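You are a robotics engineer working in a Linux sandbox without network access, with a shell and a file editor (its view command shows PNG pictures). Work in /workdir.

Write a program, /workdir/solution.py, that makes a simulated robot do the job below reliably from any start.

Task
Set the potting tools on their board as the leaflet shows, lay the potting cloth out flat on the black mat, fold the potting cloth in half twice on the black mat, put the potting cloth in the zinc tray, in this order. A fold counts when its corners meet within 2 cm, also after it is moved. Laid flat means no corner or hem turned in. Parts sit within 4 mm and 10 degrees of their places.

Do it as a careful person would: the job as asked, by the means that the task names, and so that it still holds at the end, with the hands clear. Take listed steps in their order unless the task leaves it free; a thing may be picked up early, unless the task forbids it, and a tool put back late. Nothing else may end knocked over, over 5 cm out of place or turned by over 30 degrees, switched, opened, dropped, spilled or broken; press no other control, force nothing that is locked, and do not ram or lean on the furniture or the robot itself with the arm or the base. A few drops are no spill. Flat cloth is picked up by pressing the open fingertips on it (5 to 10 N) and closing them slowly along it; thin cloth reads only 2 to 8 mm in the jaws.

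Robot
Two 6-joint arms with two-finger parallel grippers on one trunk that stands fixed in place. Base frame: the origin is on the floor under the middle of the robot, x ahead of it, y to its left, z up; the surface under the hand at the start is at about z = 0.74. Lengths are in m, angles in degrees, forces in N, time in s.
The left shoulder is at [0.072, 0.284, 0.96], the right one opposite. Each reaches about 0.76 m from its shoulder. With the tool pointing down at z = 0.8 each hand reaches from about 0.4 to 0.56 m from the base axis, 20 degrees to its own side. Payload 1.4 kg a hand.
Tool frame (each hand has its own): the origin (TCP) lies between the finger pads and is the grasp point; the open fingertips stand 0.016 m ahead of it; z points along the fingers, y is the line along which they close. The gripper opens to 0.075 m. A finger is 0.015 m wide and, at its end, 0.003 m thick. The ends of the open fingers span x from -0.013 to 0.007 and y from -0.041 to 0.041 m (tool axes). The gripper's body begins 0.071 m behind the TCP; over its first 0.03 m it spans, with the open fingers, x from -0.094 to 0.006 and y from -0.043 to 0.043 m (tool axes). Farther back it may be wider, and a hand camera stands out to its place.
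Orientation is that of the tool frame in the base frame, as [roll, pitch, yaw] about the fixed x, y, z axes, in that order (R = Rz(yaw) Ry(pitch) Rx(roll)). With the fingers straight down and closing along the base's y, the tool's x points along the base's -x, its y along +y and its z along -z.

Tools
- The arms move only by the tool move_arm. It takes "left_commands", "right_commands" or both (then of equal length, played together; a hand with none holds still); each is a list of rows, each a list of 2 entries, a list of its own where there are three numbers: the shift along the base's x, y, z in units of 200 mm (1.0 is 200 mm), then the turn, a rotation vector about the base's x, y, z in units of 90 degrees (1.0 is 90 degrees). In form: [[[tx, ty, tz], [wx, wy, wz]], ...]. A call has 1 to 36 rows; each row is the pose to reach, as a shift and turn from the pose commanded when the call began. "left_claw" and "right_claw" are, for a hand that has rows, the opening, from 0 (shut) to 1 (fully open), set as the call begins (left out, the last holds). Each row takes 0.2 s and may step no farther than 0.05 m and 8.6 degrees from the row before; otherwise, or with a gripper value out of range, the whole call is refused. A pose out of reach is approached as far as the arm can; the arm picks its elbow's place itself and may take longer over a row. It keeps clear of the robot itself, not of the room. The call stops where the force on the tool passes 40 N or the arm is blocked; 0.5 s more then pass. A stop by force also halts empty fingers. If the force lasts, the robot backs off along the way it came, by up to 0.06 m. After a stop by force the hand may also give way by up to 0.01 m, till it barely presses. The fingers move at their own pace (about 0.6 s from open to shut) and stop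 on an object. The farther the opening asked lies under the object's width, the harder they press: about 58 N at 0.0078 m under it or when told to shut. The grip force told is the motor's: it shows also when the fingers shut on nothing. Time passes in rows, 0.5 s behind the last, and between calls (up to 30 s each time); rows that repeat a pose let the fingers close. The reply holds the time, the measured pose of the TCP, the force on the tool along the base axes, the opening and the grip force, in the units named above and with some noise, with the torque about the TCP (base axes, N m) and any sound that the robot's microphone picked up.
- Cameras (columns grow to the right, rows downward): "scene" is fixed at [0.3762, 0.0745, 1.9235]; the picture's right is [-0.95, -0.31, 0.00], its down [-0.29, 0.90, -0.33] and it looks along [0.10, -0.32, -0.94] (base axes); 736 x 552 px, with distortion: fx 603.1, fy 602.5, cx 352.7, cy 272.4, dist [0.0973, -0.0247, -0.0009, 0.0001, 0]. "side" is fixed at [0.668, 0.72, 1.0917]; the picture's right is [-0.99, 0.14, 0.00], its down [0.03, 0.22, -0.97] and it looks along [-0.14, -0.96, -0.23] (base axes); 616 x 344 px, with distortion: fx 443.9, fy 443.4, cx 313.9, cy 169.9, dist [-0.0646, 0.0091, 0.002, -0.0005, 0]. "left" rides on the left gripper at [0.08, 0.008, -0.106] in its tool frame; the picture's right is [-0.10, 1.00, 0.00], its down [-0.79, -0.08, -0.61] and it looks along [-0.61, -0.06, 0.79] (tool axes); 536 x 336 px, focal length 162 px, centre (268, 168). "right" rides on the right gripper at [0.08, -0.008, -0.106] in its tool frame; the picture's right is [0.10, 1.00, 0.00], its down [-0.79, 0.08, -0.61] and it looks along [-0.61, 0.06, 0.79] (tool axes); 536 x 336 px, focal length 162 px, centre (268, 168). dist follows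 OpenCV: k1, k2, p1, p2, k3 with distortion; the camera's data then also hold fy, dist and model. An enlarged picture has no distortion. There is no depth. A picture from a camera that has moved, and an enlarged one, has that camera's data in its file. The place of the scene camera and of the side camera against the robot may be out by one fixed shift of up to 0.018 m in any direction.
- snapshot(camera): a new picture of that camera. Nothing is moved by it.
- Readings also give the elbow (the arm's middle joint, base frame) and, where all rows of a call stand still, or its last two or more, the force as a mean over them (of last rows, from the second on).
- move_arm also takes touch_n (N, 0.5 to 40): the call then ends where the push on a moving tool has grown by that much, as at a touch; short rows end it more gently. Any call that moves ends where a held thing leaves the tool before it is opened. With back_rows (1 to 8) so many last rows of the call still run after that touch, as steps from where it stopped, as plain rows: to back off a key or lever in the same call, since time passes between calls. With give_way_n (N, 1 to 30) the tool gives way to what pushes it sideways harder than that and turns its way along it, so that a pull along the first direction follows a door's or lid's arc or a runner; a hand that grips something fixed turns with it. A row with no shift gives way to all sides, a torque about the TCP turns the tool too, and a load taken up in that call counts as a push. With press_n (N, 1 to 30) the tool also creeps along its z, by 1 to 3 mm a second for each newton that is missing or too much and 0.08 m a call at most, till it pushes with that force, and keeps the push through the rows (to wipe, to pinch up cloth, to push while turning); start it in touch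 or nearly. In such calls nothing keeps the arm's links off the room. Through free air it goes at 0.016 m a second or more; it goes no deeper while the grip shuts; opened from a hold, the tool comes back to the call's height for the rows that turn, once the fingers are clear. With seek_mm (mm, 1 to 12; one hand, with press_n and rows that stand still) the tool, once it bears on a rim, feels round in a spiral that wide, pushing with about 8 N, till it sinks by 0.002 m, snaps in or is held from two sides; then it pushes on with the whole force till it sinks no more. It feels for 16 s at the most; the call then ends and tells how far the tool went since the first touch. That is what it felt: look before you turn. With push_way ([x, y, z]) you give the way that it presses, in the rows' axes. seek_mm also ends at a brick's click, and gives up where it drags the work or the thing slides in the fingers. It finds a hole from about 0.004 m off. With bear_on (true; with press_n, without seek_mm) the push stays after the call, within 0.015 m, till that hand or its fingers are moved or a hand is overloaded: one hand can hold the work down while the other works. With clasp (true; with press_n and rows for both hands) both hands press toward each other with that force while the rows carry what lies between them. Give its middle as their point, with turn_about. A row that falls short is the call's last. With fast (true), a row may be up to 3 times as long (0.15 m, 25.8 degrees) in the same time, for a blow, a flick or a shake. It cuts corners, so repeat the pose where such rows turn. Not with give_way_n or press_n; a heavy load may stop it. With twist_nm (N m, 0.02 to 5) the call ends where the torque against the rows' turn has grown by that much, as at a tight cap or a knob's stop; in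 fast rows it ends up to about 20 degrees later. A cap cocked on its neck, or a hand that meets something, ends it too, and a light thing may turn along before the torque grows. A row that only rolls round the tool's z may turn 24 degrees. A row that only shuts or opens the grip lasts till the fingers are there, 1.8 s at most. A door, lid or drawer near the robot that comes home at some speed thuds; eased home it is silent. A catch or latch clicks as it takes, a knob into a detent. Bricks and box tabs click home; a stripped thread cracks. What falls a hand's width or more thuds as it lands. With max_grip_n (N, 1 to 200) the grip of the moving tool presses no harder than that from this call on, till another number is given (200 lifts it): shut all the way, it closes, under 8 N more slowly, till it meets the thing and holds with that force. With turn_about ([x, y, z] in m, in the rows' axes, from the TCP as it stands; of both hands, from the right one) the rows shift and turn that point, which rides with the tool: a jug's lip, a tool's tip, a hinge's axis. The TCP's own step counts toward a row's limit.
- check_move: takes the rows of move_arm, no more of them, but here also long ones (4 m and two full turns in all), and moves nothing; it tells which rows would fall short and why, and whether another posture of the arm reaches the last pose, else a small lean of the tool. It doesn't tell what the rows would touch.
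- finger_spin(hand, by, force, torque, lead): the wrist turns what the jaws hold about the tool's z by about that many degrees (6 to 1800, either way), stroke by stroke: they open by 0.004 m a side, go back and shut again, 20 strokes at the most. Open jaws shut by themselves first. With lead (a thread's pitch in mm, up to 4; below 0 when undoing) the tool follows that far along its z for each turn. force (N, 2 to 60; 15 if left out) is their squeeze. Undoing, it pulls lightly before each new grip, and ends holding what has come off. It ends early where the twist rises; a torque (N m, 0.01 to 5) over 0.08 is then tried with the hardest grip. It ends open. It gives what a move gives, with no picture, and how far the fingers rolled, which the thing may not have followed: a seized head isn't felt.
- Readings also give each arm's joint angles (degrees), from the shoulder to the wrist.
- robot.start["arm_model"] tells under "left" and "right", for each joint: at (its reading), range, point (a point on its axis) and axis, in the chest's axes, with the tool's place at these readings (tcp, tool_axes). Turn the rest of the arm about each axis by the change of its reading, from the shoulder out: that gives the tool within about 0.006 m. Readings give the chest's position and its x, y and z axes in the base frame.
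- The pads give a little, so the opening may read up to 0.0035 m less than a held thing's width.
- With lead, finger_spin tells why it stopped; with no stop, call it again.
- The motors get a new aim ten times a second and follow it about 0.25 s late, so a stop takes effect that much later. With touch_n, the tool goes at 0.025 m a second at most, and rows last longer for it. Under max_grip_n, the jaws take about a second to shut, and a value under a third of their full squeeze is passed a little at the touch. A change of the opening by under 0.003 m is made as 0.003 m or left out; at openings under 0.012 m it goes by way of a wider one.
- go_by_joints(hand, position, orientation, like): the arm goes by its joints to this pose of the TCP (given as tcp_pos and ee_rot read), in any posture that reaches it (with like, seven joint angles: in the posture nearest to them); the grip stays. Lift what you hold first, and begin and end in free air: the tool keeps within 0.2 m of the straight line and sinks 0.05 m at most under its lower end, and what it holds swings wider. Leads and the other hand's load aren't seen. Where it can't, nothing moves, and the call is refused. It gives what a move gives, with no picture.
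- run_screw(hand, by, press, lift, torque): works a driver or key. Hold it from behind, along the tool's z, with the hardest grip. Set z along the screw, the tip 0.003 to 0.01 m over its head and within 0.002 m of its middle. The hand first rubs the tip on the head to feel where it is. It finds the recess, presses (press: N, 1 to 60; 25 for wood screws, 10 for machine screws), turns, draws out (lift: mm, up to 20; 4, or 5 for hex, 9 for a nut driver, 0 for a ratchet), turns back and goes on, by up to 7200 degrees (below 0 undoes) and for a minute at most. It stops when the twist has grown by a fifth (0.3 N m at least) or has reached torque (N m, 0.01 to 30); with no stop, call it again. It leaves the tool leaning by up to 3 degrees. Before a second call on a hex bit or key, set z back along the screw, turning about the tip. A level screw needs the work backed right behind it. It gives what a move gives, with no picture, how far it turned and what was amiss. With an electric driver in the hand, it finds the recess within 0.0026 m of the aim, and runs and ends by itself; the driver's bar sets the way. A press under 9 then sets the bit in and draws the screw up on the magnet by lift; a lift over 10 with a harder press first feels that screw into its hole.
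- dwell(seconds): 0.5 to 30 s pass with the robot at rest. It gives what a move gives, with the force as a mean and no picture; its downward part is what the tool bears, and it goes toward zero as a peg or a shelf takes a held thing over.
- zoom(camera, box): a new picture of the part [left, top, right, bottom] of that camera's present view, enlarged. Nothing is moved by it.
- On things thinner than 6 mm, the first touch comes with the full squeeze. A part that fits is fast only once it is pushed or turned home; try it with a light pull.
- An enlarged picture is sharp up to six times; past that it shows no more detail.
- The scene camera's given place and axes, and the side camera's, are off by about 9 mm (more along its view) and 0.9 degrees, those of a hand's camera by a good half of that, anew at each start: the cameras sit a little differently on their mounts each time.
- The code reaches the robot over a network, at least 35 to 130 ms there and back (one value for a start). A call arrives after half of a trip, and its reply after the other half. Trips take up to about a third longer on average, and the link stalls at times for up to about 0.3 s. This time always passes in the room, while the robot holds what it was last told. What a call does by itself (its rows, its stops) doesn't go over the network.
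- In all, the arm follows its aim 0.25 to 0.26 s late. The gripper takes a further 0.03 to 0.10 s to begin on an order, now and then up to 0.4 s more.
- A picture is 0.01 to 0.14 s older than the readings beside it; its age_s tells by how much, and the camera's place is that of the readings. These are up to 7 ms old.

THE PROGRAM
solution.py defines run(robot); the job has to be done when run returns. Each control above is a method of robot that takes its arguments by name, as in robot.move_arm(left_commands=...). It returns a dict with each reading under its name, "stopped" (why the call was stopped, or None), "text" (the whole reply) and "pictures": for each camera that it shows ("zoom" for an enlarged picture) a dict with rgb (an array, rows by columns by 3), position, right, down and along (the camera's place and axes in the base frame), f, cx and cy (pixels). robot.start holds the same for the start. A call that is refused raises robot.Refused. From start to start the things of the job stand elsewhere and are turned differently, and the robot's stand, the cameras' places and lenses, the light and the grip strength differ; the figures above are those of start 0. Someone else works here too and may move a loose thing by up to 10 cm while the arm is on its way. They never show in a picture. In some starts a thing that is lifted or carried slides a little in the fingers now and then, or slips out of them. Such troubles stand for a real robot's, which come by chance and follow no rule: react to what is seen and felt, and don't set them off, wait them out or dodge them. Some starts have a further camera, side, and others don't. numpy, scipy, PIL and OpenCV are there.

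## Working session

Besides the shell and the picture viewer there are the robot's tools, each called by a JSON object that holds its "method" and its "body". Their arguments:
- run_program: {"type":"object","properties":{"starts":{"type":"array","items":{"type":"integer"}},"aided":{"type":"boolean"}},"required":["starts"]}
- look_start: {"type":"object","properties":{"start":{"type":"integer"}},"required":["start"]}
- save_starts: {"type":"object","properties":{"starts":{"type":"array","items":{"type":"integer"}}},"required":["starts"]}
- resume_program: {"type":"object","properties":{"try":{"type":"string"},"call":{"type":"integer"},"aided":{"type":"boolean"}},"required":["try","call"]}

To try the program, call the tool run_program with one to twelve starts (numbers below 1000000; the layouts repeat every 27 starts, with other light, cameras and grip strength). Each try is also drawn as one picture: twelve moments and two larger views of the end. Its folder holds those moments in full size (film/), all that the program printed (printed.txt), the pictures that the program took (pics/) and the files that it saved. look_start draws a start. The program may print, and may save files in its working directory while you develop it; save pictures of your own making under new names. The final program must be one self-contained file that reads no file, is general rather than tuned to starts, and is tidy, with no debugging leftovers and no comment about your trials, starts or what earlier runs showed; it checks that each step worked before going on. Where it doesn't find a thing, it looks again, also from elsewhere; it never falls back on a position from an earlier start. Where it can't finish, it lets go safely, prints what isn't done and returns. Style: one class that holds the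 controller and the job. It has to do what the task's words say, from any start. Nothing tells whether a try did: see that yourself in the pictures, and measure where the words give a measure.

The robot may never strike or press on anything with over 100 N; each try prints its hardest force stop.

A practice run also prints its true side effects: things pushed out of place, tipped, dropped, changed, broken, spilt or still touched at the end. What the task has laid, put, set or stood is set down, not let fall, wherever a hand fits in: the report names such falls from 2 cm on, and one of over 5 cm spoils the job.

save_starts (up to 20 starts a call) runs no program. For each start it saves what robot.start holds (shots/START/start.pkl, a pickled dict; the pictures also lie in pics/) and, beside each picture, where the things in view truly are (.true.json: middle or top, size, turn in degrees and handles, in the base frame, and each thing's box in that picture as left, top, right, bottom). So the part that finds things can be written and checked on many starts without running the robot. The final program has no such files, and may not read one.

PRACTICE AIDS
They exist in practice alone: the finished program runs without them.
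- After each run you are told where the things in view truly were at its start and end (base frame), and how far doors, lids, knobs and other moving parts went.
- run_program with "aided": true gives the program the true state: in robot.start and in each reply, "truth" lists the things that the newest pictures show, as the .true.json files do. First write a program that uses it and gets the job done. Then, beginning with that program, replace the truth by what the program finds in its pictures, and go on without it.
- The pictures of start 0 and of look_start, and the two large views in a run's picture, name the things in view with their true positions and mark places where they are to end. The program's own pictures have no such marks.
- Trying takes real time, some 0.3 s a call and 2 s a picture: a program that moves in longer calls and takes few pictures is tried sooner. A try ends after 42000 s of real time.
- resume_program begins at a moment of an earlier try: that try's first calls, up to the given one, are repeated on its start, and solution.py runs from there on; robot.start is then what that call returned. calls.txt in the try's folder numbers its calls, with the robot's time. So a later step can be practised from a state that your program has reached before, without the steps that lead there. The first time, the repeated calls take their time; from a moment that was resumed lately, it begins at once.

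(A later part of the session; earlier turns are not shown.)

```bash
cd /workdir && sed -n 95,128p runs/059_start18/dev.txt | cut -c1-170; sed -n 312,326p runs/059_start18/calls.txt | cut -c1-200; sed -n 34,50p runs/059_start24/dev.txt | cut -c1-170; grep -n "def crowding" -A6 src/*.py; grep -n "def shortfall" -A6 src/*.py; grep -n "JOINT_LOW\b.*=\|PARKED =" src/*.py; grep -n "def solve_arm" -A42 src/a_geom.py
```

```text
   pair score 3.11 worth 1.9 1.0 hold 0.3 len 0.205 dir 104 cost 0.1 fetch [0, 0]
ROUND 006_round share 0.28 {'left': '1.0', 'right': '1.0'} open 0.28 tshort [132, 57, 304, 303] z [1, 16, 1, 1] t 494 n 284
   moved left scene [-0. -2.] hem 1.0 worth 1.9 cost 0.1
   corner dist [298, 38, 86, 155]
   pinch left lean 12 0.0032 [[-1, 0, 5], [-1, 0, 4], [-3, 6, 5]]
   moved right scene [-0.  0.] hem 1.0 worth 1.0 cost 0.1
   [short] 298 oached as far as the arm can: row 24 (row 24: the arm would meet the other arm; short by 0.01 m and 1.0 degrees) right joints allow a turn about the tool's
   corner dist [123, 188, 162, 122]
   pinch right lean 12 0.0022 [[5, -4, 3], [5, -5, -1], [2, -9, -1]]
   stretch 0.204 -> 0.264 0.227 0.0032 0.0022
   flip 0.003 -1
   lay way 179 cost 0.14 14.4 drag 0.07 len 0.39 [array([0.215, 0.174]), array([ 0.213, -0.031])]
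   [short] 313 proached as far as the arm can: row 1 (row 1: the arm would meet the other arm; short by 0.006 m and 0.0 degrees) right_tcp_pos: [0.2912, -0.0187, 0.8573] 
   put down ['left', 'right']
   [short] 314 proached as far as the arm can: row 1 (row 1: the arm would meet the other arm; short by 0.019 m and 5.0 degrees) right_tcp_pos: [0.2914, -0.0201, 0.8574] 
   put down ['left', 'right']
   [short] 315 proached as far as the arm can: row 1 (row 1: the arm would meet the other arm; short by 0.029 m and 0.0 degrees) right_tcp_pos: [0.2818, -0.0288, 0.877] r
   put down ['left', 'right']
   [short] 316 proached as far as the arm can: row 1 (row 1: the arm would meet the other arm; short by 0.016 m and 0.0 degrees) right_tcp_pos: [0.2721, -0.0384, 0.8932] 
   [short] 318 as far as the arm can: row 3 (row 3: joint 4 at its end (1 is at the shoulder); short by 0.013 m and 1.0 degrees) left joints allow a turn about the tool's
   [short] 319 as far as the arm can: row 1 (row 1: joint 4 at its end (1 is at the shoulder); short by 0.025 m and 2.0 degrees) left joints allow a turn about the tool's
   board share 0.97 [-0.  -0.1]
   pair score 3.20 worth 1.3 1.9 hold 0.1 len 0.179 dir 104 cost 0.0 fetch [0, 0]
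ROUND 007_round share 0.44 {'left': '1.0', 'right': '1.0'} open 0.59 tshort [77, 81, 293, 170] z [1, 31, 1, 1] t 554 n 322
   moved left scene [-2. -1.] hem 0.9 worth 1.1 cost 0.0
   [short] 324 as far as the arm can: row 6 (row 6: joint 4 at its end (1 is at the shoulder); short by 0.041 m and 8.0 degrees) right_tcp_pos: [0.2312, -0.0937, 1.0039] 
   corner dist [333, 130, 72, 188]
   pinch left lean 0 0.0025 [[2, 0, 2], [2, 1, 0], [2, 0, 0]]
   moved right scene [-1. 22.] hem 1.0 worth 1.9 cost 1.2
   [short] 337 as far as the arm can: row 3 (row 3: joint 4 at its end (1 is at the shoulder); short by 0.051 m and 5.0 degrees) right joints allow a turn about the tool'
   corner dist [246, 232, 155, 54]
   pinch right lean 24 0.0025 [[-2, -1, 3], [-3, -1, -1], [-3, 0, 0]]
   stretch 0.162 -> 0.192 0.165 0.0022 0.0025
   flip 0.086 1
312 546.1 s move_arm
313 546.8 s move_arm
314 547.6 s move_arm
315 548.5 s move_arm
316 549.3 s move_arm
317 550.2 s move_arm
318 551.4 s move_arm
319 552.2 s move_arm
320 553.9 s move_arm
321 554.0 s snapshot
322 554.1 s zoom
323 555.1 s zoom
324 557.0 s move_arm
325 557.7 s go_by_joints
326 562.1 s move_arm
   pair score 2.96 worth 2.0 0.8 hold 0.1 len 0.186 dir 72 cost 0.3 fetch [0, 0]
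ROUND 001_round share 0.32 {'left': '1.0', 'right': '0.6'} open 0.32 tshort [335, 199, 109, 180] z [1, 1, 1, 2] t 167 n 95
   moved left scene [-0. -1.] hem 1.0 worth 2.0 cost 0.1
   corner dist [135, 51, 224, 138]
   pinch left lean 12 0.0026 [[-1, -3, 5], [-1, -3, 4], [-4, -7, 4]]
   moved right scene [-3. -0.] hem 0.6 worth 0.8 cost 0.5
   corner dist [257, 189, 100, 230]
   [short] 110 proached as far as the arm can: row 2 (row 2: the arm would meet the other arm; short by 0.008 m and 1.0 degrees) right joints allow a turn about the tool'
   [short] 111 proached as far as the arm can: row 1 (row 1: the arm would meet the other arm; short by 0.01 m and 1.0 degrees) right joints allow a turn about the tool's
   [short] 113 proached as far as the arm can: row 5 (row 5: the arm would meet the other arm; short by 0.006 m and 0.0 degrees) right joints allow a turn about the tool'
   pinch right lean 12 0.0 [[-2, 0, 30], [-18, -21, 27], [-20, -24, 25]]
   moved right scene [21. 35.] hem 0.6 worth 0.7 cost 56.6
   moved right right [ 8. 15.] hem 0.4 worth 0.5 cost 1.1
   corner dist [237, 169, 105, 211]
   [short] 126 proached as far as the arm can: row 2 (row 2: the arm would meet the other arm; short by 0.02 m and 0.0 degrees) right joints allow a turn about the tool's
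   [short] 127 proached as far as the arm can: row 1 (row 1: the arm would meet the other arm; short by 0.013 m and 1.0 degrees) right joints allow a turn about the tool'
   [short] 129 proached as far as the arm can: row 7 (row 7: the arm would meet the other arm; short by 0.004 m and 0.0 degrees) right joints allow a turn about the tool'
src/d_space.py:71:def crowding(apart):
src/d_space.py-72-    """The cost of bringing the two arms this near to each other."""
src/d_space.py-73-    return 30 * np.maximum(0.045 - apart, 0) + 100 * (apart < 0.012)
src/d_space.py-74-
src/d_space.py-75-
src/d_space.py-76-def tip_poses(R, points):
src/d_space.py-77-    """Tool poses with these axes that put the fingertips at the points."""
src/a_geom.py:152:def shortfall(reply):
src/a_geom.py-153-    """How far, by the robot's own account, a move falls short of its rows."""
src/a_geom.py-154-    return max(map(float, re.findall(r"short by ([0-9.]+) m", reply["text"])), default=0.0)
src/a_geom.py-155-
src/a_geom.py-156-
src/a_geom.py-157-# ---------------------------------------------------------------- cameras
src/a_geom.py-158-
src/a_geom.py:102:JOINT_LOW = np.radians([-148, -88, 2, -88, 2, -118])
src/c_body.py:6:PARKED = np.radians([-100, -5, 105, 70, 90, 0])
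106:def solve_arm(hand, T):
107-    """Joint angles for tool poses (... x 4 x 4), and the slack to the nearest limit (radians; below 0 is out of reach)."""
108-    s = SIDE[hand]
109-    x, y, z = T[..., :3, 0], T[..., :3, 1], T[..., :3, 2]
110-    w = T[..., :3, 3] + T[..., :3, :3] @ WRIST_IN_TOOL - SHOULDER[hand]
111-    swing = np.arctan2(w[..., 1], w[..., 0])
112-    c, n = np.cos(swing), np.sin(swing)
113-    z_out, z_side = c * z[..., 0] + n * z[..., 1], c * z[..., 1] - n * z[..., 0]
114-    pitch = np.arctan2(z_out, z[..., 2]) % (2 * np.pi)
115-    q5 = np.arccos(np.clip(-s * z_side, -1, 1))
116-    pivot = np.stack([c * np.cos(pitch), n * np.cos(pitch), -np.sin(pitch)], -1)
117-    q6 = s * np.arctan2((y * pivot).sum(-1), (x * pivot).sum(-1))
118-    out = np.hypot(w[..., 0], w[..., 1]) - 0.02 - WRIST_LINK * np.sin(pitch)
119-    high = w[..., 2] - WRIST_LINK * np.cos(pitch)
120-    bend_cos = (out ** 2 + high ** 2 - UPPER_ARM ** 2 - FOREARM ** 2) / (2 * UPPER_ARM * FOREARM)
121-    bend = np.arccos(np.clip(bend_cos, -1, 1))
122-    q2 = np.arctan2(out, high) - np.arctan2(FOREARM * np.sin(bend), UPPER_ARM + FOREARM * np.cos(bend))
123-    q3 = bend + FOREARM_SET
124-    q = np.stack([-s * swing, q2, q3, pitch - q2 - q3, q5, q6], -1)
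125-    slack = np.minimum(q - JOINT_LOW, JOINT_HIGH - q).min(-1)
126-    return q, np.minimum(slack, np.where(bend_cos < 1, bend - 0.2, 0.8 - bend_cos))
127-
128-
129-def arm_joints(hand, q):
130-    """Shoulder, elbow, forearm end and wrist of an arm at these joint angles (... x 4 x 3)."""
131-    swing = -SIDE[hand] * q[..., 0]
132-    angles = np.stack([q[..., 1], q[..., 1] + q[..., 2] - FOREARM_SET, q[..., 1] + q[..., 2] + q[..., 3]], -1)
133-    lengths = np.array([UPPER_ARM, FOREARM, WRIST_LINK])
134-    start = np.zeros_like(angles[..., :1])
135-    out = 0.02 + np.concatenate([start, np.cumsum(lengths * np.sin(angles), -1)], -1)
136-    high = np.concatenate([start, np.cumsum(lengths * np.cos(angles), -1)], -1)
137-    return SHOULDER[hand] + np.stack([out * np.cos(swing)[..., None], out * np.sin(swing)[..., None], high], -1)
138-
139-
140-def tool_pose(hand, q):
141-    s = SIDE[hand]
142-    R = (turn([0, 0, -s * q[0]]) @ turn([0, q[1] + q[2] + q[3], 0]) @ turn([-s * q[4], 0, 0]) @ turn([0, q[5], 0])
143-         @ turn([s * math.pi / 2, 0, 0]))
144-    return pose(R, arm_joints(hand, np.asarray(q))[3] - R @ WRIST_IN_TOOL)
145-
146-
147-def read_pose(reading, hand):
148-    R = Rotation.from_euler("xyz", reading[hand + "_ee_rot"], degrees=True).as_matrix()
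```

```bash
cd /workdir && python - <<'E'
from ed import *
f='src/g_arms.py'
sub(f,'''        start, stopped = {h: self.motor_angles(h) for h in paths}, None
''','''        start, stopped, short = {h: self.motor_angles(h) for h in paths}, None, False
''')
sub(f,'''            stopped = self.reading["stopped"] or ("blocked" if shortfall(self.reading) > 0.03 else None)
''','''            short = short or "short by" in self.reading["text"]
            behind = max(np.abs(self.motor_angles(h) - aims[h]).max() for h in paths) > 0.09 or shortfall(self.reading) > 0.03
            stopped = self.reading["stopped"] or ("blocked" if short and behind else None)
''')
sub(f,'''bool(stopped or "press_n" in options or self.aim_lost[h])''','''bool(stopped or short or "press_n" in options or self.aim_lost[h])''')
f='src/h_plan.py'
sub(f,'''        hands = [h for h in hands if np.abs(self.motor_angles(h) - PARKED).max() > 0.1]
        if hands:
            self.play({h: self.way_to(h, PARKED) if self.mat is not None else self.swing(h, PARKED) for h in hands}, free=True)
''','''        for group in [hands] + 2 * [[h] for h in hands]:
            paths = {h: self.swing(h, PARKED) if self.mat is None else self.way_to(h, PARKED) for h in group if not self.parked(h)}
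            if paths:
                self.play(paths, free=True)

    def parked(self, hand):
        return np.abs(self.motor_angles(hand) - PARKED).max() < 0.1
''')
f='src/p_cloth.py'
sub(f,"np.abs(self.motor_angles(h) - PARKED).max() > 0.1]","not self.parked(h)]")
between(f,"    def unroll(","    def draw_corner(",'''    def unroll(self, state, side, hemmed):
        """Draws the cloth away from a side that is pleated, or rolled under if its hem does not show; tells whether a hand could."""
        a, b, shorts = state.corners[side - 2], state.corners[side - 1], np.maximum(state.short[[side - 3, side - 1]], 0.006)
        ground, out, run = self.ground_costs(), across(unit(a - b)), min((0.015 if hemmed else 0.045) + 1.1 * shorts.max(), 0.135)
        edge, hem = a + (b - a) * (0.2 + 0.6 * shorts[1] / shorts.sum()), np.linspace(a, b, 20)
        ways = sorted((direction(heading(out) + off) for off in (0.0, 0.25, -0.25)),
                      key=lambda way: self.footprint_costs(ground, (a + b) / 2 - HALF_SIDE * out + run * way, out, (HALF_SIDE,) * 2) - 3 * way @ out)
        strokes = [(edge - inset * out, part * run * way) for part in (1.0, 0.75) for inset in (0.035, 0.06, 0.09, 0.12) for way in ways
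                   if map_value(ground, ground.free, hem + (part * run - 0.01) * way).min() > 0]
        return any(map_value(ground, ground.room, point + by) > 0.035 and self.draw_cloth(point, by, gap=0.06) for point, by in strokes)

''')
sub(f,"goal, side = self.best_square(state.corners), rolled_side(view, state, trailing)","goal, rolled = self.best_square(state.corners), rolled_side(view, state, trailing)")
sub(f,'''            if side is None:
                worn = self.draw_corner(state, goal, worn)
            elif pulls < 3 and self.unroll(state, side):
                pulls += 1
            else:
                break
''','''            if rolled and pulls < 2 and self.unroll(state, *rolled):
                pulls += 1
            else:
                worn = self.draw_corner(state, goal, worn)
''')
sub(f,"        for _ in range(14):\n            view = self.cloth_in_sight()","        for _ in self.spreads:\n            view = self.cloth_in_sight()")
sub('src/g_arms.py',"self.ground, self.heap, self.homes = None, [], {}","self.ground, self.heap, self.homes, self.spreads = None, [], {}, iter(range(45))")
f='src/e_cloth_vision.py'
sub(f,'''"""The side of an outspread cloth whose hem is rolled under, or None. The side that trailed as it was laid is the least likely one."""''','''"""The side of an outspread cloth that is pleated or rolled under and whether its hem shows, or None. It is seldom the side that trailed."""''')
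sub(f,"    return k if state.short.max() > (0.012 if hems[k] < 0.8 else 0.027) else None","    return (k, hems[k] > 0.7) if state.short.max() > (0.027 if hems[k] > 0.7 else 0.014) else None")
f='src/q_fold.py'
between(f,"    def crease_grips(","    def fold_places(",'''    def crease_grips(self, view, corners, sides, insets):
        """The ways for two hands to pinch a crease that runs from the middle of one of these sides to the opposite one."""
        halves, grips = (corners + np.roll(corners, -1, 0)) / 2, []
        for k in sides:
            u = unit(halves[k] - halves[k - 2])
            left, right = inset_point(view, halves[k], -u, insets[k]), inset_point(view, halves[k - 2], u, insets[k - 2])
            poses, cost = self.pinch_pair({"left": left, "right": right}, dict.fromkeys(HANDS, heading(across(u))), FOLD_GAP)
            grips.append(NS(u=u, middle=(left + right) / 2, reach=norm(left - right) / 2, poses=poses, cost=cost, inner=None))
        return [grip for grip in grips if grip.cost < 50]

    def strip_grips(self, view, strip):
        """The ways to pinch the strip across its middle, each with the inner pinch that the hand at the open edge makes first."""
        grips = self.crease_grips(view, strip.corners, (0, 2), STRIP_INSETS)
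        for grip in grips:
            hand = min(HANDS, key=lambda h: SIDE[h] * grip.u @ strip.facing)
            point = grip.middle + SIDE[hand] * grip.u * (grip.reach + STRIP_INSETS[2] - RIDGE_INSET)
            T, cost = self.pinch_options(hand, point, heading(across(grip.u)), RIDGE_GAP, 0.0)
            cost += (50 * (T[:, :3, 1] @ grip.poses[hand][:3, 1] < 0)
                     + crowding(self.arms_apart({hand: T, OTHER[hand]: grip.poses[OTHER[hand]][None]}, RIDGE_GAP)))
            grip.inner, grip.cost = {hand: T[cost.argmin()]}, grip.cost + 0.3 * cost.min() + 50 * (cost.min() >= 50)
        return [grip for grip in grips if grip.cost < 50]

''')
sub(f,"self.plan_folds(self.crease_grips(view, strip.corners, (0, 2), STRIP_INSETS), SECOND_FOLD,","self.plan_folds(self.strip_grips(view, strip), SECOND_FOLD,")
sub(f,'''    def fold(self, view, places, thinnest):''','''    def pinch_strip(self, poses, inner):
        """Takes both layers of the strip. Only a pinch at its closed edge raises both, so the other hand follows that ridge outward."""
        (hand, T), = inner.items()
        if not self.pinch({OTHER[hand]: poses[OTHER[hand]]}, FOLD_GAP, 0.0, 0.003):
            return False
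        self.follow({hand: [shifted(T, 0.045 * UP)]}, claws={hand: RIDGE_GAP})
        if not self.pinch(inner, RIDGE_GAP, 0.0, 0.003, 5):
            return False
        self.work_jaws([hand], 0.022)
        self.follow({hand: [shifted(T, 0.006 * UP), shifted(poses[hand], 0.005 * UP)]}, 0.02)
        self.settle(hand, shifted(poses[hand], 0.004 * UP), 0.002, 2)
        self.work_jaws([hand], 0, 2, max_grip_n=25)
        return True

    def fold(self, view, places, thinnest):''')
sub(f,'''        held = self.pinch({h: shifted(T, lift_to(shifts[h], 0.0)) for h, T in poses.items()}, FOLD_GAP, 0.012, 0.003)
''','''        poses, between = {h: shifted(T, lift_to(shifts[h], 0.0)) for h, T in poses.items()}, lift_to(sum(shifts.values()) / 2, 0.0)
        if place.grip.inner:
            held = self.pinch_strip(poses, {h: shifted(T, between) for h, T in place.grip.inner.items()})
        else:
            held = self.pinch(poses, FOLD_GAP, 0.012, 0.003)
''')
E
cat t82.py; cat vl.py; cat mock.py | head -40; ls runs/*/v_*strip*.pkl | wc -l
```

```text
exec(open('vl.py').read())
import glob
for r in sorted(glob.glob('runs/04[45]_start*')):
    L=open(r+'/dev.txt').read().split('\n');n=0
    for i,l in enumerate(L):
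        if l.startswith('CHECKPOINT strip') and n<1:
            n+=1;j=job(r+'/ck_%s.pkl'%l.split()[3]);V=vload(r+'/v_%s.pkl'%[x for x in L[:i] if x.startswith('STRIP')][-1].split()[1]);st=oblong(V,j.stage[1])
            for p in j.second_folds(V,st)[:1]:
                print(r[5:],'u %d way %d'%(np.degrees(heading(p.grip.u)),np.degrees(heading(p.way))),p.middle.round(2),np.round(p.parts,1),*[[int(np.degrees(math.atan2(-T[:2,2]@p.way,-T[2,2]))) for T in p.plans[h][-8:]] for h in HANDS],'roll',[max(int(abs(np.degrees(math.asin((T[:3,:3]@(unit(np.cross(p.grip.poses[h][:3,1],UP))@p.grip.poses[h][:3,:3]))[2])))) for T in p.plans[h][-6:]) for h in HANDS]);break
            else: print(r,'none')
# montage of new-format v_ files: vv.py cols size files...
exec(open('dev.py').read())
import sys,pickle
from PIL import Image
def vload(f):
    d=pickle.load(open(f,'rb'));rgb=cv2.imdecode(d['rgb'],1);n=rgb.shape[0]
    unk=np.unpackbits(d['unk'])[:n*n].reshape(n,n)>0
    V=cloth_view(d['origin'],d['tones'].astype(np.float32),unk,d['origin']+n*PLAN_STEP/2)
    if V is None: V=NS(origin=d['origin'],share=0)
    V.rgb=rgb;V.d=d;V.tones=d['tones'].astype(np.float32);V.off=d['mat'][:2,3]-np.array(d['tmat']['top'][:2]) if d['tmat'] else np.zeros(2)
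    V.C=np.array(d['truth']['own_corners']) if d['truth'] else None
    return V
def job(ck):
    d=pickle.load(open(ck,'rb'));j=PottingJob.__new__(PottingJob);vars(j).update(d);j.reading={}
    for h in HANDS:
        T=tool_pose(h,PARKED);j.reading.update({h+'_tcp_pos':T[:3,3].tolist(),h+'_ee_rot':Rotation.from_matrix(T[:3,:3]).as_euler('xyz',degrees=True).tolist(),h+'_finger_gap':.06})
    return j
def log(*a): print(*a)
# kinematic stand-in for the robot: catches crashes and infeasible plans offline
exec(open('/workdir/dev.py').read())
import time
def log(*a):
    if VERB: print(*a)
VERB=True
def dev_hang(j): pass
def dev_end(j): pass
def TT(t,z=None):
    c=t.get('centre',t.get('top'));return flat_pose(c[0],c[1],c[2] if z is None else z,math.radians(t['yaw']))
def layout(i):
    t={}
    for k in (i%27+27,i%27):
        if k<40: t.update(truth(k))
    for f in glob.glob('/workdir/tmp/truth_%d.pkl'%(i%27)): t={**pickle.load(open(f,'rb')),**t}
    if 'kit tray' in t: t.setdefault('zinc tray',t['kit tray'])
    if i%27==10: t.setdefault('black mat',{'top':[.416,.19,.742],'yaw':-90})
    return t
class Mock:
    class Refused(Exception): pass
    def __init__(s,i):
        s.start=start(i);s.cmd={h:read_pose(s.start,h) for h in HANDS};s.gap={h:.075 for h in HANDS};s.clock=0;s.tex=None;s.width=.002;s.maxspan=9;s.calls=0;s.stuck={};s.far=0
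    def read(s):
        r={'stopped':None,'clock':s.clock,'text':''};P={h:s.stuck.get(h,s.cmd[h]).copy() for h in HANDS}
        d=apply(P['left'],FINGERTIP)-apply(P['right'],FINGERTIP)
        if max(s.gap.values())<.005 and norm(d)>s.maxspan and P['left'][2,3]>1:
            for h in HANDS: P[h][:3,3]-=SIDE[h]*unit(d)*(norm(d)-s.maxspan)*.25
        for h in HANDS:
            r[h+'_tcp_pos']=P[h][:3,3].tolist();r[h+'_ee_rot']=Rotation.from_matrix(P[h][:3,:3]).as_euler('xyz',degrees=True).tolist();r[h+'_finger_gap']=s.gap[h];r[h+'_ft_force']=[0,0,0];r[h+'_grip_force']=0;r[h+'_joint angles']=[0]*7
        return r
    def move_arm(s,**k):
        s.calls+=1
        for h in HANDS:
            rows=k.get(h+'_commands')
            if rows is None: continue
            assert 1<=len(rows)<=36;A=s.cmd[h];last=A;m=3 if k.get('fast') else 1
            for t,w in rows:
                T=pose(turn(np.array(w)*math.pi/2)@A[:3,:3],A[:3,3]+np.array(t)*.2);S=inverse(last)@T
                assert norm(S[:3,3])<=.05*m and norm(turn_of(S))<=math.radians(8.6)*m,('row too long',norm(S[:3,3]),norm(turn_of(S)));last=T
                s.far+=solve_arm(h,T)[1]<-.05 and h not in s.stuck
74
```

```bash
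cd /workdir && sed -n 40,90p mock.py; cat t95.py; time python t82.py
```

```text
                s.far+=solve_arm(h,T)[1]<-.05 and h not in s.stuck
            s.cmd[h]=last;n=len(rows)
            if 'press_n' in k and h not in s.stuck:
                s.stuck[h]=last;s.cmd[h]=shifted(last,(k['press_n']+3)*give(h,solve_arm(h,last)[0])[1])
            elif 'press_n' not in k: s.stuck.pop(h,0)
            if h+'_claw' in k: s.gap[h]=max(s.width,k[h+'_claw']*.075)
        s.clock+=.2*n+.6;return s.read()
    def go_by_joints(s,hand,position,orientation,like=None):
        s.cmd[hand]=pose(Rotation.from_euler('xyz',orientation,degrees=True).as_matrix(),position);s.stuck.pop(hand,0);s.clock+=1;return s.read()
    def dwell(s,seconds): s.clock+=seconds;return s.read()
    def cam(s,name,box=None):
        p=dict(s.start['pictures'][name]);h,w=p['rgb'].shape[:2]
        if name in HANDS:
            T=s.cmd[name]@MOUNT[name];p.update(position=T[:3,3],right=T[:3,0],down=T[:3,1],along=T[:3,2])
        if box is not None:
            assert box[2]>box[0] and box[3]>box[1] and box[0]>=0 and box[1]>=0 and box[2]<=w and box[3]<=h,box
            k=min(736/(box[2]-box[0]),736/(box[3]-box[1]));w,h=int(k*(box[2]-box[0])),int(k*(box[3]-box[1]))
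            p.update(f=p['f']*k,fy=p.get('fy',p['f'])*k,cx=(p['cx']-box[0])*k,cy=(p['cy']-box[1])*k,dist=None)
        c=camera_of(p);P=on_plane(c,np.stack(np.meshgrid(np.arange(w),np.arange(h)),-1),MAT_Z)
        p['rgb']=sample(s.tex,(P[...,:2]-s.org)/.001);return p
    def snapshot(s,camera): return {'pictures':{camera:s.cam(camera)}}
    def zoom(s,camera,box): return {'pictures':{'zoom':s.cam(camera,box)}}
def mock_job(i):
    r=Mock(i);j=PottingJob(r);t=layout(i)
    j.band={h:np.zeros((2,6)) for h in HANDS};j.learn_friction=lambda *a:0;j.calibrated=True;j.scene_pose=j.scene.T;j.gains={k:np.ones(3) for k in j.gains}
    j.park()
    j.mat=TT(t['black mat'],MAT_Z);j.board=TT(t['tool board'],BOARD_Z);j.tray=TT(t['zinc tray'],TRAY_Z)
    return j,t
def board_talls(j):
    return {n:[solid(j.board@pose(p=[x,y,h/2-.01]),(0,0,h/2),r)] for n,x,y,r,h in (('blower',.041,.136,.025,.112),('bottle',-.043,.136,.021,.126),('spool',.041,.066,.019,.05),('tub',-.043,.066,.025,.047))}
def paint(j,rgb=None,mask=None,shift=(0,0),yaw=0):
    r=j.robot;r.org=j.mat[:2,3]-.6;G=lift_to(plan_points(j.mat[:2,3],.6),MAT_Z);tex=np.zeros(G.shape,np.uint8);tex[:]=TABLE_GREEN
    tex[(np.abs(apply(inverse(j.mat),G)[...,:2])<MAT_HALF).all(2)]=(75,73,75)
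    if rgb is not None:
        px=(apply(inverse(flat_pose(*(j.mat[:2,3]+shift),0,yaw)),G)[...,:2])/.001+len(rgb)/2
        m=sample(mask,px)>.5;tex[m]=sample(rgb,px)[m]
    r.tex=tex
def saved_cloth(f):
    rgb=np.array(Image.open(f).convert('RGB'))[::-1].copy();c=NS(rgb=rgb);develop(c,colour_gain(rgb))
    unk=np.zeros((600,600),bool);unk[:,:62]=1
    unk|=cv2.dilate(cv2.morphologyEx(((c.tones[...,0]>.24)&(c.tones[...,2]<4.75)).astype(np.uint8),cv2.MORPH_OPEN,np.ones((25,25),np.uint8)),np.ones((9,9),np.uint8))>0
    return np.clip(c.image,0,255).astype(np.uint8),cloth_view(np.zeros(2),c.tones,unk).mask
from vl import *
j=job('runs/059_start17/ck_412.pkl')
import glob
v=vload(sorted(glob.glob('runs/059_start17/v_021*'))[0]);v=v[0] if isinstance(v,tuple) else v
st=oblong(v,j.stage[1])
for ins in (.026,.04,.05,.06,.07,.08,.09):
    print(ins,[(round(g.cost,2),[round(np.degrees(np.arccos(-T[2,2]))) for T in g.poses.values()],[np.sign(T[1,0]) for T in g.poses.values()]) for g in j.crease_grips(v,st.corners,(0,2),(HEM_INSET,0,ins,0))])
runs/045_start10 none
runs/045_start18 none
runs/045_start19 none
runs/045_start21 none
runs/045_start24 none
045_start25 u 48 way 138 [0.43 0.19] [1.3 2.  6.1] [61, 61, 61, 61, 61, 55, 49, 41] [39, 39, 39, 39, 39, 33, 26, 26] roll [0, 0]
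045_start29 u 39 way 129 [0.42 0.21] [1.4 2.  6.9] [54, 54, 54, 54, 54, 55, 49, 41] [31, 31, 31, 31, 31, 25, 18, 11] roll [0, 4]
real	0m11.803s
user	0m11.710s
sys	0m0.228s
```

```bash
cd /workdir && cat > t101.py <<'E'
exec(open('vl.py').read())
import glob
def strips(pat):
  for r in sorted(glob.glob(pat)):
    L=open(r+'/dev.txt').read().split('\n')
    for i,l in enumerate(L):
        if l.startswith('CHECKPOINT strip'):
            j=job(r+'/ck_%s.pkl'%l.split()[3]);V=vload(r+'/v_%s.pkl'%[x for x in L[:i] if x.startswith('STRIP')][-1].split()[1]);yield r[5:],j,V,oblong(V,j.stage[1]);break
def desc(T,u): return '%d%s'%(np.degrees(math.atan2(-T[:2,2]@u,-T[2,2])),'O' if T[:2,0]@u>0 else 'I')
if __name__=='__main__':
  for r,j,V,st in strips('runs/0[45][459]_start*'):
    for g in j.crease_grips(V,st.corners,(0,2),STRIP_INSETS):
        hand=min(HANDS,key=lambda h:SIDE[h]*g.u@st.facing);o=[]
        for ins in (.085,.07,.06):
            point=g.middle+SIDE[hand]*g.u*(g.reach+STRIP_INSETS[2]-ins)
            T,cost=j.pinch_options(hand,point,heading(across(g.u)),RIDGE_GAP,0.0);ap=j.arms_apart({hand:T,OTHER[hand]:g.poses[OTHER[hand]][None]},RIDGE_GAP)
            ok=(cost<50)&(T[:,:3,1]@g.poses[hand][:3,1]>0);k=np.where(ok,ap,-1).argmax()
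            P,c=j.pinch_pair({hand:point,OTHER[hand]:apply(g.poses[OTHER[hand]],FINGERTIP)[:2]},dict.fromkeys(HANDS,heading(across(g.u))),RIDGE_GAP)
            o.append('ap %d %s | pair %.1f %s'%(ap[k]*1e3,desc(T[k],SIDE[hand]*g.u),c,[desc(P[h],SIDE[h]*g.u) for h in HANDS]))
        print(r,hand,g.middle.round(2),'u %d'%np.degrees(heading(g.u)),'%.1f'%g.cost,[desc(g.poses[h],SIDE[h]*g.u) for h in HANDS],*o,sep='  ')
E
python t101.py; grep -n "def hand_balls" -B22 -A22 src/c_body.py src/d_space.py | cut -c1-190 | head -90
```

```text
045_start10  left  [0.41 0.15]  u 48  0.8  ['23I', '27O']  ap -1 27I | pair 2.5 ['27I', '39O']  ap 12 27I | pair 1.6 ['27I', '39O']  ap 21 27I | pair 1.4 ['27I', '39O']
045_start18  left  [0.41 0.12]  u 45  0.8  ['19I', '31O']  ap 9 27I | pair 2.4 ['27I', '39O']  ap 24 27I | pair 1.5 ['27I', '39O']  ap 33 27I | pair 1.4 ['27I', '35O']
045_start19  left  [ 0.46 -0.02]  u 71  0.8  ['23I', '27O']  ap -2 27I | pair 3.0 ['27I', '35O']  ap 12 27I | pair 2.1 ['27I', '35O']  ap 21 27I | pair 1.6 ['27I', '35O']
045_start21  left  [0.42 0.14]  u 49  0.9  ['19I', '31O']  ap 8 27I | pair 2.4 ['27I', '39O']  ap 23 27I | pair 1.5 ['27I', '39O']  ap 33 27I | pair 1.4 ['27I', '35O']
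045_start24  left  [0.41 0.1 ]  u 50  0.8  ['23I', '27O']  ap -1 27I | pair 2.5 ['27I', '39O']  ap 12 27I | pair 1.6 ['27I', '39O']  ap 22 27I | pair 1.4 ['27I', '39O']
045_start25  left  [0.41 0.21]  u 48  0.9  ['15I', '35O']  ap 17 27I | pair 2.5 ['27I', '39O']  ap 32 27I | pair 1.8 ['27I', '39O']  ap 42 27I | pair 1.6 ['23I', '39O']
045_start29  left  [0.43 0.15]  u 39  1.1  ['11I', '39O']  ap 28 27I | pair 2.6 ['27I', '39O']  ap 43 27I | pair 2.0 ['27I', '39O']  ap 53 27I | pair 1.8 ['23I', '39O']
059_start17  left  [ 0.46 -0.09]  u 90  0.8  ['23O', '27I']  ap 27 39O | pair 2.5 ['39O', '27I']  ap 42 39O | pair 1.6 ['39O', '27I']  ap 51 39O | pair 1.4 ['39O', '27I']
059_start24  left  [0.41 0.1 ]  u 50  0.8  ['19I', '31O']  ap 8 27I | pair 2.4 ['27I', '39O']  ap 23 27I | pair 1.5 ['27I', '39O']  ap 32 27I | pair 1.4 ['27I', '35O']
src/d_space.py-1-
src/d_space.py-2-
src/d_space.py-3-# ---------------------------------------------------------------- free space
src/d_space.py-4-
src/d_space.py-5-STRAY, SHOVE_RUN, RIM_GAP = 0.041, 0.012, 0.034
src/d_space.py-6-
src/d_space.py-7-
src/d_space.py-8-def solid(T, half, radius=0.0):
src/d_space.py-9-    """A box with this pose and half size, grown sideways by a radius; with no width it is a cylinder."""
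src/d_space.py-10-    return NS(T=T, half=np.asarray(half, float), radius=radius)
src/d_space.py-11-
src/d_space.py-12-
src/d_space.py-13-def distance_to(s, points):
src/d_space.py-14-    d = np.abs((points - s.T[:3, 3]) @ s.T[:3, :3]) - s.half
src/d_space.py-15-    x, y, z = d[..., 0], d[..., 1], d[..., 2]
src/d_space.py-16-    side = np.hypot(np.maximum(x, 0), np.maximum(y, 0)) + np.minimum(np.maximum(x, y), 0) - s.radius
src/d_space.py-17-    return np.hypot(np.maximum(side, 0), np.maximum(z, 0)) + np.minimum(np.maximum(side, z), 0)
src/d_space.py-18-
src/d_space.py-19-
src/d_space.py:20:def hand_balls(gap):
src/d_space.py-21-    """Balls (x, y, z, radius) that fill out a gripper with this opening, its wrist and its camera, in the tool frame."""
src/d_space.py-22-    balls = []
src/d_space.py-23-    for s, (z, back, thick) in itertools.product((1, -1), FINGER):
src/d_space.py-24-        r = thick / 2
src/d_space.py-25-        xs = np.linspace(back + r, 0.007 - r, math.ceil((0.007 - back) / max(0.012, thick)) + 1)
src/d_space.py-26-        balls += [(x, s * (gap / 2 + r), z - r * (z > 0.01), r) for x in xs]
src/d_space.py-27-    balls += [(x, y, -0.073, 0.014) for x in np.linspace(-0.083, -0.005, 4) for y in np.linspace(-0.033, 0.033, 4)]
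src/d_space.py-28-    balls += [(-0.044, 0, z, 0.033) for z in (-0.1, -0.13)] + [(-0.088, 0, -0.1, 0.02), (*WRIST_IN_TOOL, 0.052)]
src/d_space.py-29-    return np.array(balls + [(x, 0, -0.12, 0.013) for x in (0.0, 0.025, 0.05, 0.07)] + [(0.093, 0, -0.117, 0.024)])
src/d_space.py-30-
src/d_space.py-31-
src/d_space.py-32-def arm_balls(hand, q):
src/d_space.py-33-    """Centres (... x n x 3) and radii of balls along the upper arm, the forearm and the wrist link."""
src/d_space.py-34-    joints = arm_joints(hand, q)
src/d_space.py-35-    centres = [joints[..., i, :] * (1 - s) + joints[..., i + 1, :] * s
src/d_space.py-36-               for i, s in ((0, 0.4), (0, 0.7), (1, 0), (1, 0.2), (1, 0.4), (1, 0.6), (1, 0.8), (2, 0), (2, 0.5))]
src/d_space.py-37-    return np.stack(centres, -2), np.array([0.04, 0.04, 0.055, 0.055, 0.05, 0.045, 0.045, 0.045, 0.045])
src/d_space.py-38-
src/d_space.py-39-
src/d_space.py-40-def placed(T, points):
src/d_space.py-41-    """The points under each of the poses (m x n x 3)."""
src/d_space.py-42-    return points @ np.swapaxes(T[..., :3, :3], -1, -2) + T[..., None, :3, 3]
```

```bash
cd /workdir && python - <<'E'
from ed import *
f='src/q_fold.py'
between(f,"    def strip_grips(","    def fold_places(",'''    def strip_grips(self, view, strip):
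        """The ways to pinch the strip across its middle, each with the inner pinch that the hand at the open edge makes first."""
        grips, rest = self.crease_grips(view, strip.corners, (0, 2), (HEM_INSET, 0.0, RIDGE_INSET, 0.0)), RIDGE_INSET - OPEN_INSET
        for grip in grips:
            hand = min(HANDS, key=lambda h: SIDE[h] * grip.u @ strip.facing)
            grip.inner, grip.middle, grip.reach = {hand: grip.poses[hand]}, grip.middle + SIDE[hand] * grip.u * rest / 2, grip.reach + rest / 2
            T, cost = self.pinch_options(hand, grip.middle + SIDE[hand] * grip.u * grip.reach, heading(across(grip.u)), RIDGE_GAP, 0.0)
            cost += (50 * (T[:, :3, 1] @ grip.poses[hand][:3, 1] < 0)
                     + 2 * crowding(self.arms_apart({hand: T, OTHER[hand]: grip.poses[OTHER[hand]][None]}, FOLD_GAP)))
            grip.poses[hand], grip.cost = T[cost.argmin()], 0.3 * grip.cost + cost.min()
        return [grip for grip in grips if grip.cost < 50]

''')
sub(f,'''                span = ((HALF_SIDE - sum(STRIP_INSETS)) / 2 - 0.004 * bool(places)) * facing
                grip = min(self.pinch_pair({"left": middles[k] + s * span, "right": middles[k] - s * span}, dict.fromkeys(HANDS, heading(across(facing))), FOLD_GAP)[1] for s in (1, -1))
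''','''                points = middles[k] + np.outer([HALF_SIDE / 2 - HEM_INSET, RIDGE_INSET - HALF_SIDE / 2 + 0.004 * bool(places)], facing)
                grip = 0.6 * min(self.pinch_pair(dict(zip(HANDS, points[::s])), dict.fromkeys(HANDS, heading(across(facing))), FOLD_GAP)[1] for s in (1, -1))
''')
sub('src/e_cloth_vision.py',"STRIP_INSETS, RIDGE_INSET, RIDGE_GAP = (HEM_INSET, 0.0, 0.022, 0.0), 0.085, 0.036","OPEN_INSET, RIDGE_INSET, RIDGE_GAP = 0.022, 0.082, 0.036")
E
cat > t102.py <<'E'
from t101 import *
for r,j,V,st in strips('runs/0[45][459]_start*'):
    here,best=j.strip_places(st)
    for p in j.second_folds(V,st)[:1]:
        print(r,'u %d way %d'%(np.degrees(heading(p.grip.u)),np.degrees(heading(p.way))),p.middle.round(2),np.round(p.parts,1),[desc(p.grip.poses[h],SIDE[h]*p.grip.u) for h in HANDS],*[[int(np.degrees(math.atan2(-T[:2,2]@p.way,-T[2,2]))) for T in p.plans[h][-8::2]] for h in HANDS],'here %.1f/%.1f best %.1f/%.1f %d'%(here.cost,here.grip,best.cost,best.grip,np.degrees(best.swing)));break
    else: print(r,'none')
E
time python t102.py
```

```text
045_start10 u 48 way 138 [0.38 0.16] [0.8 0.6 9.2] ['15I', '39O'] [54, 54, 54, 41] [31, 31, 24, -3] here 2.9/1.4 best 1.9/1.6 40
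045_start18 u 45 way 135 [0.39 0.18] [0.8 0.7 9.6] ['11I', '39O'] [54, 54, 54, 41] [31, 31, 24, 3] here 2.5/1.4 best 1.9/1.6 40
045_start19 u 71 way 161 [0.4  0.02] [1.  0.9 7.5] ['15I', '35O'] [46, 46, 46, 34] [46, 46, 39, 26] here 2.3/1.8 best 1.9/1.6 29
045_start21 u 49 way 139 [0.4  0.17] [0.8 0.8 7.5] ['11I', '39O'] [61, 61, 59, 47] [31, 39, 39, 18] here 3.2/1.4 best 1.9/1.6 40
045_start24 u 50 way 140 [0.4  0.16] [0.8 0.7 6.7] ['15I', '39O'] [54, 54, 54, 41] [31, 31, 31, 18] here 2.4/1.4 best 1.9/1.8 40
045_start25 u 48 way 138 [0.43 0.19] [0.8 1.5 5.8] ['15I', '39O'] [54, 54, 54, 41] [39, 39, 39, 26] here 2.9/1.4 best 2.1/1.6 40
045_start29 u 39 way 129 [0.42 0.21] [0.9 1.5 6.9] ['11I', '39O'] [54, 54, 54, 49] [31, 31, 31, 18] here 3.1/1.6 best 2.0/1.6 40
059_start17 u 90 way -179 [ 0.38 -0.01] [1.  0.5 5.7] ['23O', '27I'] [46, 46, 46, 34] [54, 54, 46, 36] here 1.6/1.4 best 1.7/1.6 0
059_start24 u 50 way 140 [0.4  0.16] [0.8 0.7 6.6] ['15I', '39O'] [54, 54, 54, 41] [39, 39, 39, 18] here 2.4/1.4 best 2.2/1.8 50
real	1m31.234s
user	1m26.930s
sys	0m3.736s
```

```bash
cd /workdir && cat >> exp/plib.py <<'E'
def dev_place(j,p):
    if not tcloth(j): return log('   fold: grip %d mid %s way %d %s'%(np.degrees(heading(p.grip.u)),p.middle,np.degrees(heading(p.way)),np.round(p.parts,1)))
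    C=j.flat_truth=true_corners(j).copy();trail=[i for i in range(4) if (C[i,:2]-C[:,:2].mean(0))@p.way<0];lead=[i for i in range(4) if i not in trail]
    if p.grip.inner:
        tops=getattr(j,'tops',None)
        if tops: j.order=sorted(trail,key=lambda i:i not in tops)+sorted(lead,key=lambda i:i in tops)
        else: j.order=sorted(trail,key=lambda i:-C[i,2]);j.order+=sorted(lead,key=lambda i:(i-j.order[0])%2)
        j.axes2=np.array([p.way,SIDE[list(p.grip.inner)[0]]*p.grip.u])
    else: j.tops=trail;j.order=None
    log('   fold: grip %d mid %s way %d %s'%(np.degrees(heading(p.grip.u)),p.middle,np.degrees(heading(p.way)),np.round(p.parts,1)),'tilt',*[[int(np.degrees(math.atan2(-T[:2,2]@p.way,-T[2,2]))) for T in p.plans[h][-7::3]] for h in HANDS],'open',p.grip.inner and list(p.grip.inner),pairs(j))
def pairs(j):
    t=tcloth(j)
    if not t: return ''
    C=np.array(t['own_corners']);D=np.linalg.norm(C[:,None]-C,axis=2)
    if D.max()<.12 and getattr(j,'order',None):
        R=(C[j.order,:2]-C[j.order[2],:2])@j.axes2.T
        return 'LAYERS s %s out %s z %s MAX %.0f ADJ %.0f'%(*[np.round(x*1e3).astype(int).tolist() for x in (R[:,0],R[:,1],C[j.order,2]-.742)],D.max()*1e3,max(D[i,i-1] for i in range(4))*1e3)
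    return {'%d%d'%(a,b):np.round((C[b]-C[a])*1e3).astype(int).tolist() for a,b in itertools.combinations(range(4),2) if D[a,b]<.12}
def dev_ridge(j,view,place,shifts):
    if tcloth(j): j.robot.snapshot(camera='left');log('   hems moved',np.round((true_corners(j)-j.flat_truth)[j.order or slice(4),:2]@place.way*1e3),[j.gap(h) for h in HANDS])
E
cat > exp/s4.py <<'E'
def run(robot):
    j=restore_from(robot,'/workdir/runs/059_start17/ck_412.pkl');guarded(body,j);times(j)
def body(j):
    global SECOND_FOLD
    n=variant(75);base=np.array(SECOND_FOLD)
    if n==1: base[:,3]=0
    if n==2: base[:4,2]=.3
    SECOND_FOLD=base.tolist()
    v=j.cloth_in_sight();st=oblong(v,j.stage[1]);place=j.fold(v,j.second_folds(v,st),.00295)
    w=folded_view(j,'fold2');sidepic(j,'v%d'%n,np.r_[w.middle,MAT_Z],.12);P=oblong(w,place.way);log(np.round(P.sides*1e3))
E
./mk.sh clib ilib plib slib s4
```

```text
(no output)
```

{"method": "resume_program", "body": {"try": "059_start17", "call": 412, "aided": true}}

```text
start 17: the program ran to its end; ended at 821 s after 40 calls; force stops 0; side effects: none; picture: runs/075_start17/film.png
truly, at the start (base frame, m): tool board middle [0.461, 0.298, 0.751], turned -112.0 degrees; red mini spade middle [0.61, -0.527, 0.753], turned 103.0 degrees; yellow mini rake middle [0.453, -0.564, 0.754], turned 103.0 degrees; blue mini brush middle [0.663, -0.517, 0.753], turned 103.0 degrees; purple mini dibber middle [0.505, -0.552, 0.753], turned 103.0 degrees; white mini fork middle [0.558, -0.538, 0.753], turned 103.0 degrees; squeeze bottle middle [0.565, -0.403, 0.807], turned 13.0 degrees; air blower middle [0.637, -0.387, 0.8], turned 13.0 degrees; sealed powder tub middle [0.493, -0.42, 0.767], turned 13.0 degrees; twine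 spool middle [0.421, -0.436, 0.769], turned 13.0 degrees; potting cloth middle [0.507, -0.035, 0.765], its own corners [[0.425, 0.06, 0.743], [0.491, -0.026, 0.743], [0.563, -0.165, 0.743], [0.447, 0.042, 0.751]], 19% lying open; black mat top [0.486, -0.05, 0.742], turned -90.0 degrees; kit tray top [0.548, -0.494, 0.744], turned 13.0 degrees; zinc tray middle [0.548, -0.494, 0.748], turned 13.0 degrees
truly, at the end (base frame, m): tool board middle [0.47, 0.311, 0.751], turned -114.0 degrees; red mini spade middle [0.61, -0.527, 0.753], turned 103.0 degrees; yellow mini rake middle [0.453, -0.564, 0.754], turned 103.0 degrees; blue mini brush middle [0.663, -0.517, 0.753], turned 103.0 degrees; purple mini dibber middle [0.505, -0.552, 0.753], turned 103.0 degrees; white mini fork middle [0.558, -0.538, 0.753], turned 103.0 degrees; squeeze bottle middle [0.565, -0.403, 0.807], turned 13.0 degrees; air blower middle [0.637, -0.387, 0.8], turned 13.0 degrees; sealed powder tub middle [0.493, -0.42, 0.767], turned 13.0 degrees; twine spool middle [0.421, -0.436, 0.769], turned 13.0 degrees; potting cloth middle [0.481, -0.093, 0.745], its own corners [[0.664, -0.01, 0.744], [0.297, -0.013, 0.745], [0.311, -0.003, 0.744], [0.656, -0.005, 0.743]], 49% lying open; black mat top [0.486, -0.05, 0.742], turned -90.0 degrees; kit tray top [0.548, -0.494, 0.744], turned 13.0 degrees
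```

```bash
cd /workdir; cut -c1-200 runs/075_start17/dev.txt
```

```text
   board share 0.99 [-0.  0.]
   fold: grip 90 mid [ 0.375 -0.015] way -179 [1.  0.5 5.7] tilt [46, 46, 26] [54, 46, 29] open ['left'] {'03': [-4, 2, 1], '12': [-3, -3, 1]}
   shift left [2.6 0.6] 0.98 known 0.84
   shift right [-2.6  0.4] 0.99 known 0.61
   pinch right lean 28 0.004 [[-1, 1, 4], [-2, 1, 2], [-1, 2, 3]]
   pinch left lean 40 0.0037 [[0, 0, 5], [-1, 1, 1], [1, -1, 2]]
   hems moved [ 10.   7. -10. -26.] [0.0025, 0.004]
   board share 0.99 [-0. -0.]
FOLD 002_fold2 share 0.481 {'03': [-8, 5, -1], '12': [14, 10, -1]} top 0.764 t 820 n 38
CRASH Traceback (most recent call last):
  File "solution.py", line 3281, in guarded
    try: return f(*a)
                ~^^^^
  File "solution.py", line 3409, in body
    w=folded_view(j,'fold2');sidepic(j,'v%d'%n,np.r_[w.middle,MAT_Z],.12);P=oblong(w,place.way);log(np.round(P.sides*1e3))
                                                                                     ^^^^^^^^^
AttributeError: 'NoneType' object has no attribute 'way'

real {'snapshot': 3, 'zoom': 3, 'go_by_joints': 7, 'move_arm': 72, 'check_move': 0, 'move_armP': 45} cpu 4
```

```bash
cd /workdir && for r in 067 068 069 070 071; do echo == $r; grep -E "mid|shut|hems|closed|again" runs/${r}_start17/dev.txt | cut -c1-170; done; cat exp/s3.py
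```

```text
== 067
0 shut [2.5, 4.0] [ -9.  11.  24. -16.] [1. 2. 3.] [-2.4, 1.2, 4.1]
== 068
1 shut [2.5, 3.4] [-12.  10.  24. -20.] [-2.  3.  1.] [-0.7, -1.7, 10.0]
== 069
2 closed [49.6, 3.4] [-3.  3.  4. -3.] [-5. -5. 40.] [-2.6, 1.5, 1.4]
2 shut [4.3, 3.4] [-13.  22.  23. -12.] [-2. -1.  2.] [-1.9, 1.3, 7.6]
== 070
3 shut [17.7, 5.9] [-11.  13.  14. -18.] [-7.  2. -2.] [-2.0, -0.3, 18.7]
== 071
order [3, 0, 1, 2] mid [ 0.464 -0.091] cost 0.8140277979938886 mat [ 0.473 -0.043] tray [ 0.547 -0.484] ['scene', 'right', 'left', 'side']
   mid s 0 z 1/2 [0, 0] [[-176 63 2] [-179 61 1] [167 72 1] [168 69 2]] MAX 4 [4.3, 3.7]
   shut s 0 z 5/2 [0, 0] [[-171 17 2] [-172 15 1] [166 22 1] [166 21 3]] MAX 2 [4.7, 3.7]
   hems moved [ 15.  18. -19. -22.]
def variant(first):
    done=[int(os.path.basename(os.path.dirname(f))[:3]) for f in glob.glob('/workdir/runs/*/film.png')];return max(done)+1-first
def run(robot):
    j=restore_from(robot,'/workdir/runs/059_start17/ck_412.pkl');j.keep=0;j.robot.n=412
    guarded(body,j);times(j)
def body(j):
    v=j.cloth_in_sight();st=oblong(v,j.stage[1]);k=variant(67)
    g=min(j.crease_grips(v,st.corners,(0,2),(.014,0,.085 if k==2 else .028,0)),key=lambda g:g.cost)
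    way=across(g.u)*np.sign(across(g.u)[0]);cl='left' if g.u@st.facing>0 else 'right';op=OTHER[cl];C0=true_corners(j).copy()
    at={h:shifted(g.poses[h],lift_to(way*(.0026 if h==op else -.0026),0.)) for h in HANDS}
    def note(tag):
        frame(cv2.resize(j.picture(op,[188,50,348,170]).rgb,(280,210)),'%d %s'%(k,tag))
        log(k,tag,[round(j.gap(h)*1e3,1) for h in (op,cl)],np.round((true_corners(j)-C0)[:,:2]@way*1e3),np.round((j.tip(op)-apply(at[op],FINGERTIP))*1e3),j.reading[op+'_ft_force'])
    def shut(a,f):
        for grip in (6,25): j.work_jaws(a,0,max_grip_n=grip,**j.push(a,f))
    for h,T in at.items(): j.travel(h,shifted(T,.045*UP),.05,still=1)
    if k==0:
        j.touch_down(at,.05,2,.003);shut(at,2)
    if k==1:
        j.touch_down(at,.05,7,.003)
        for s in(.046,.042,.038,.034,.028,.02):
            j.work_jaws(at,s,**j.push(at,7))
            if s in(.042,.034,.02): note(s)
        shut(at,7)
    if k==2:
        j.touch_down({cl:at[cl]},.05,7,.003);shut([cl],7);note('closed')
        j.work_jaws([op],.036);j.touch_down({op:at[op]},.036,5,.003);note('down');shut([op],5)
    if k==3:
        j.touch_down(at,.05,16,.003);shut(at,16)
    note('shut')
```

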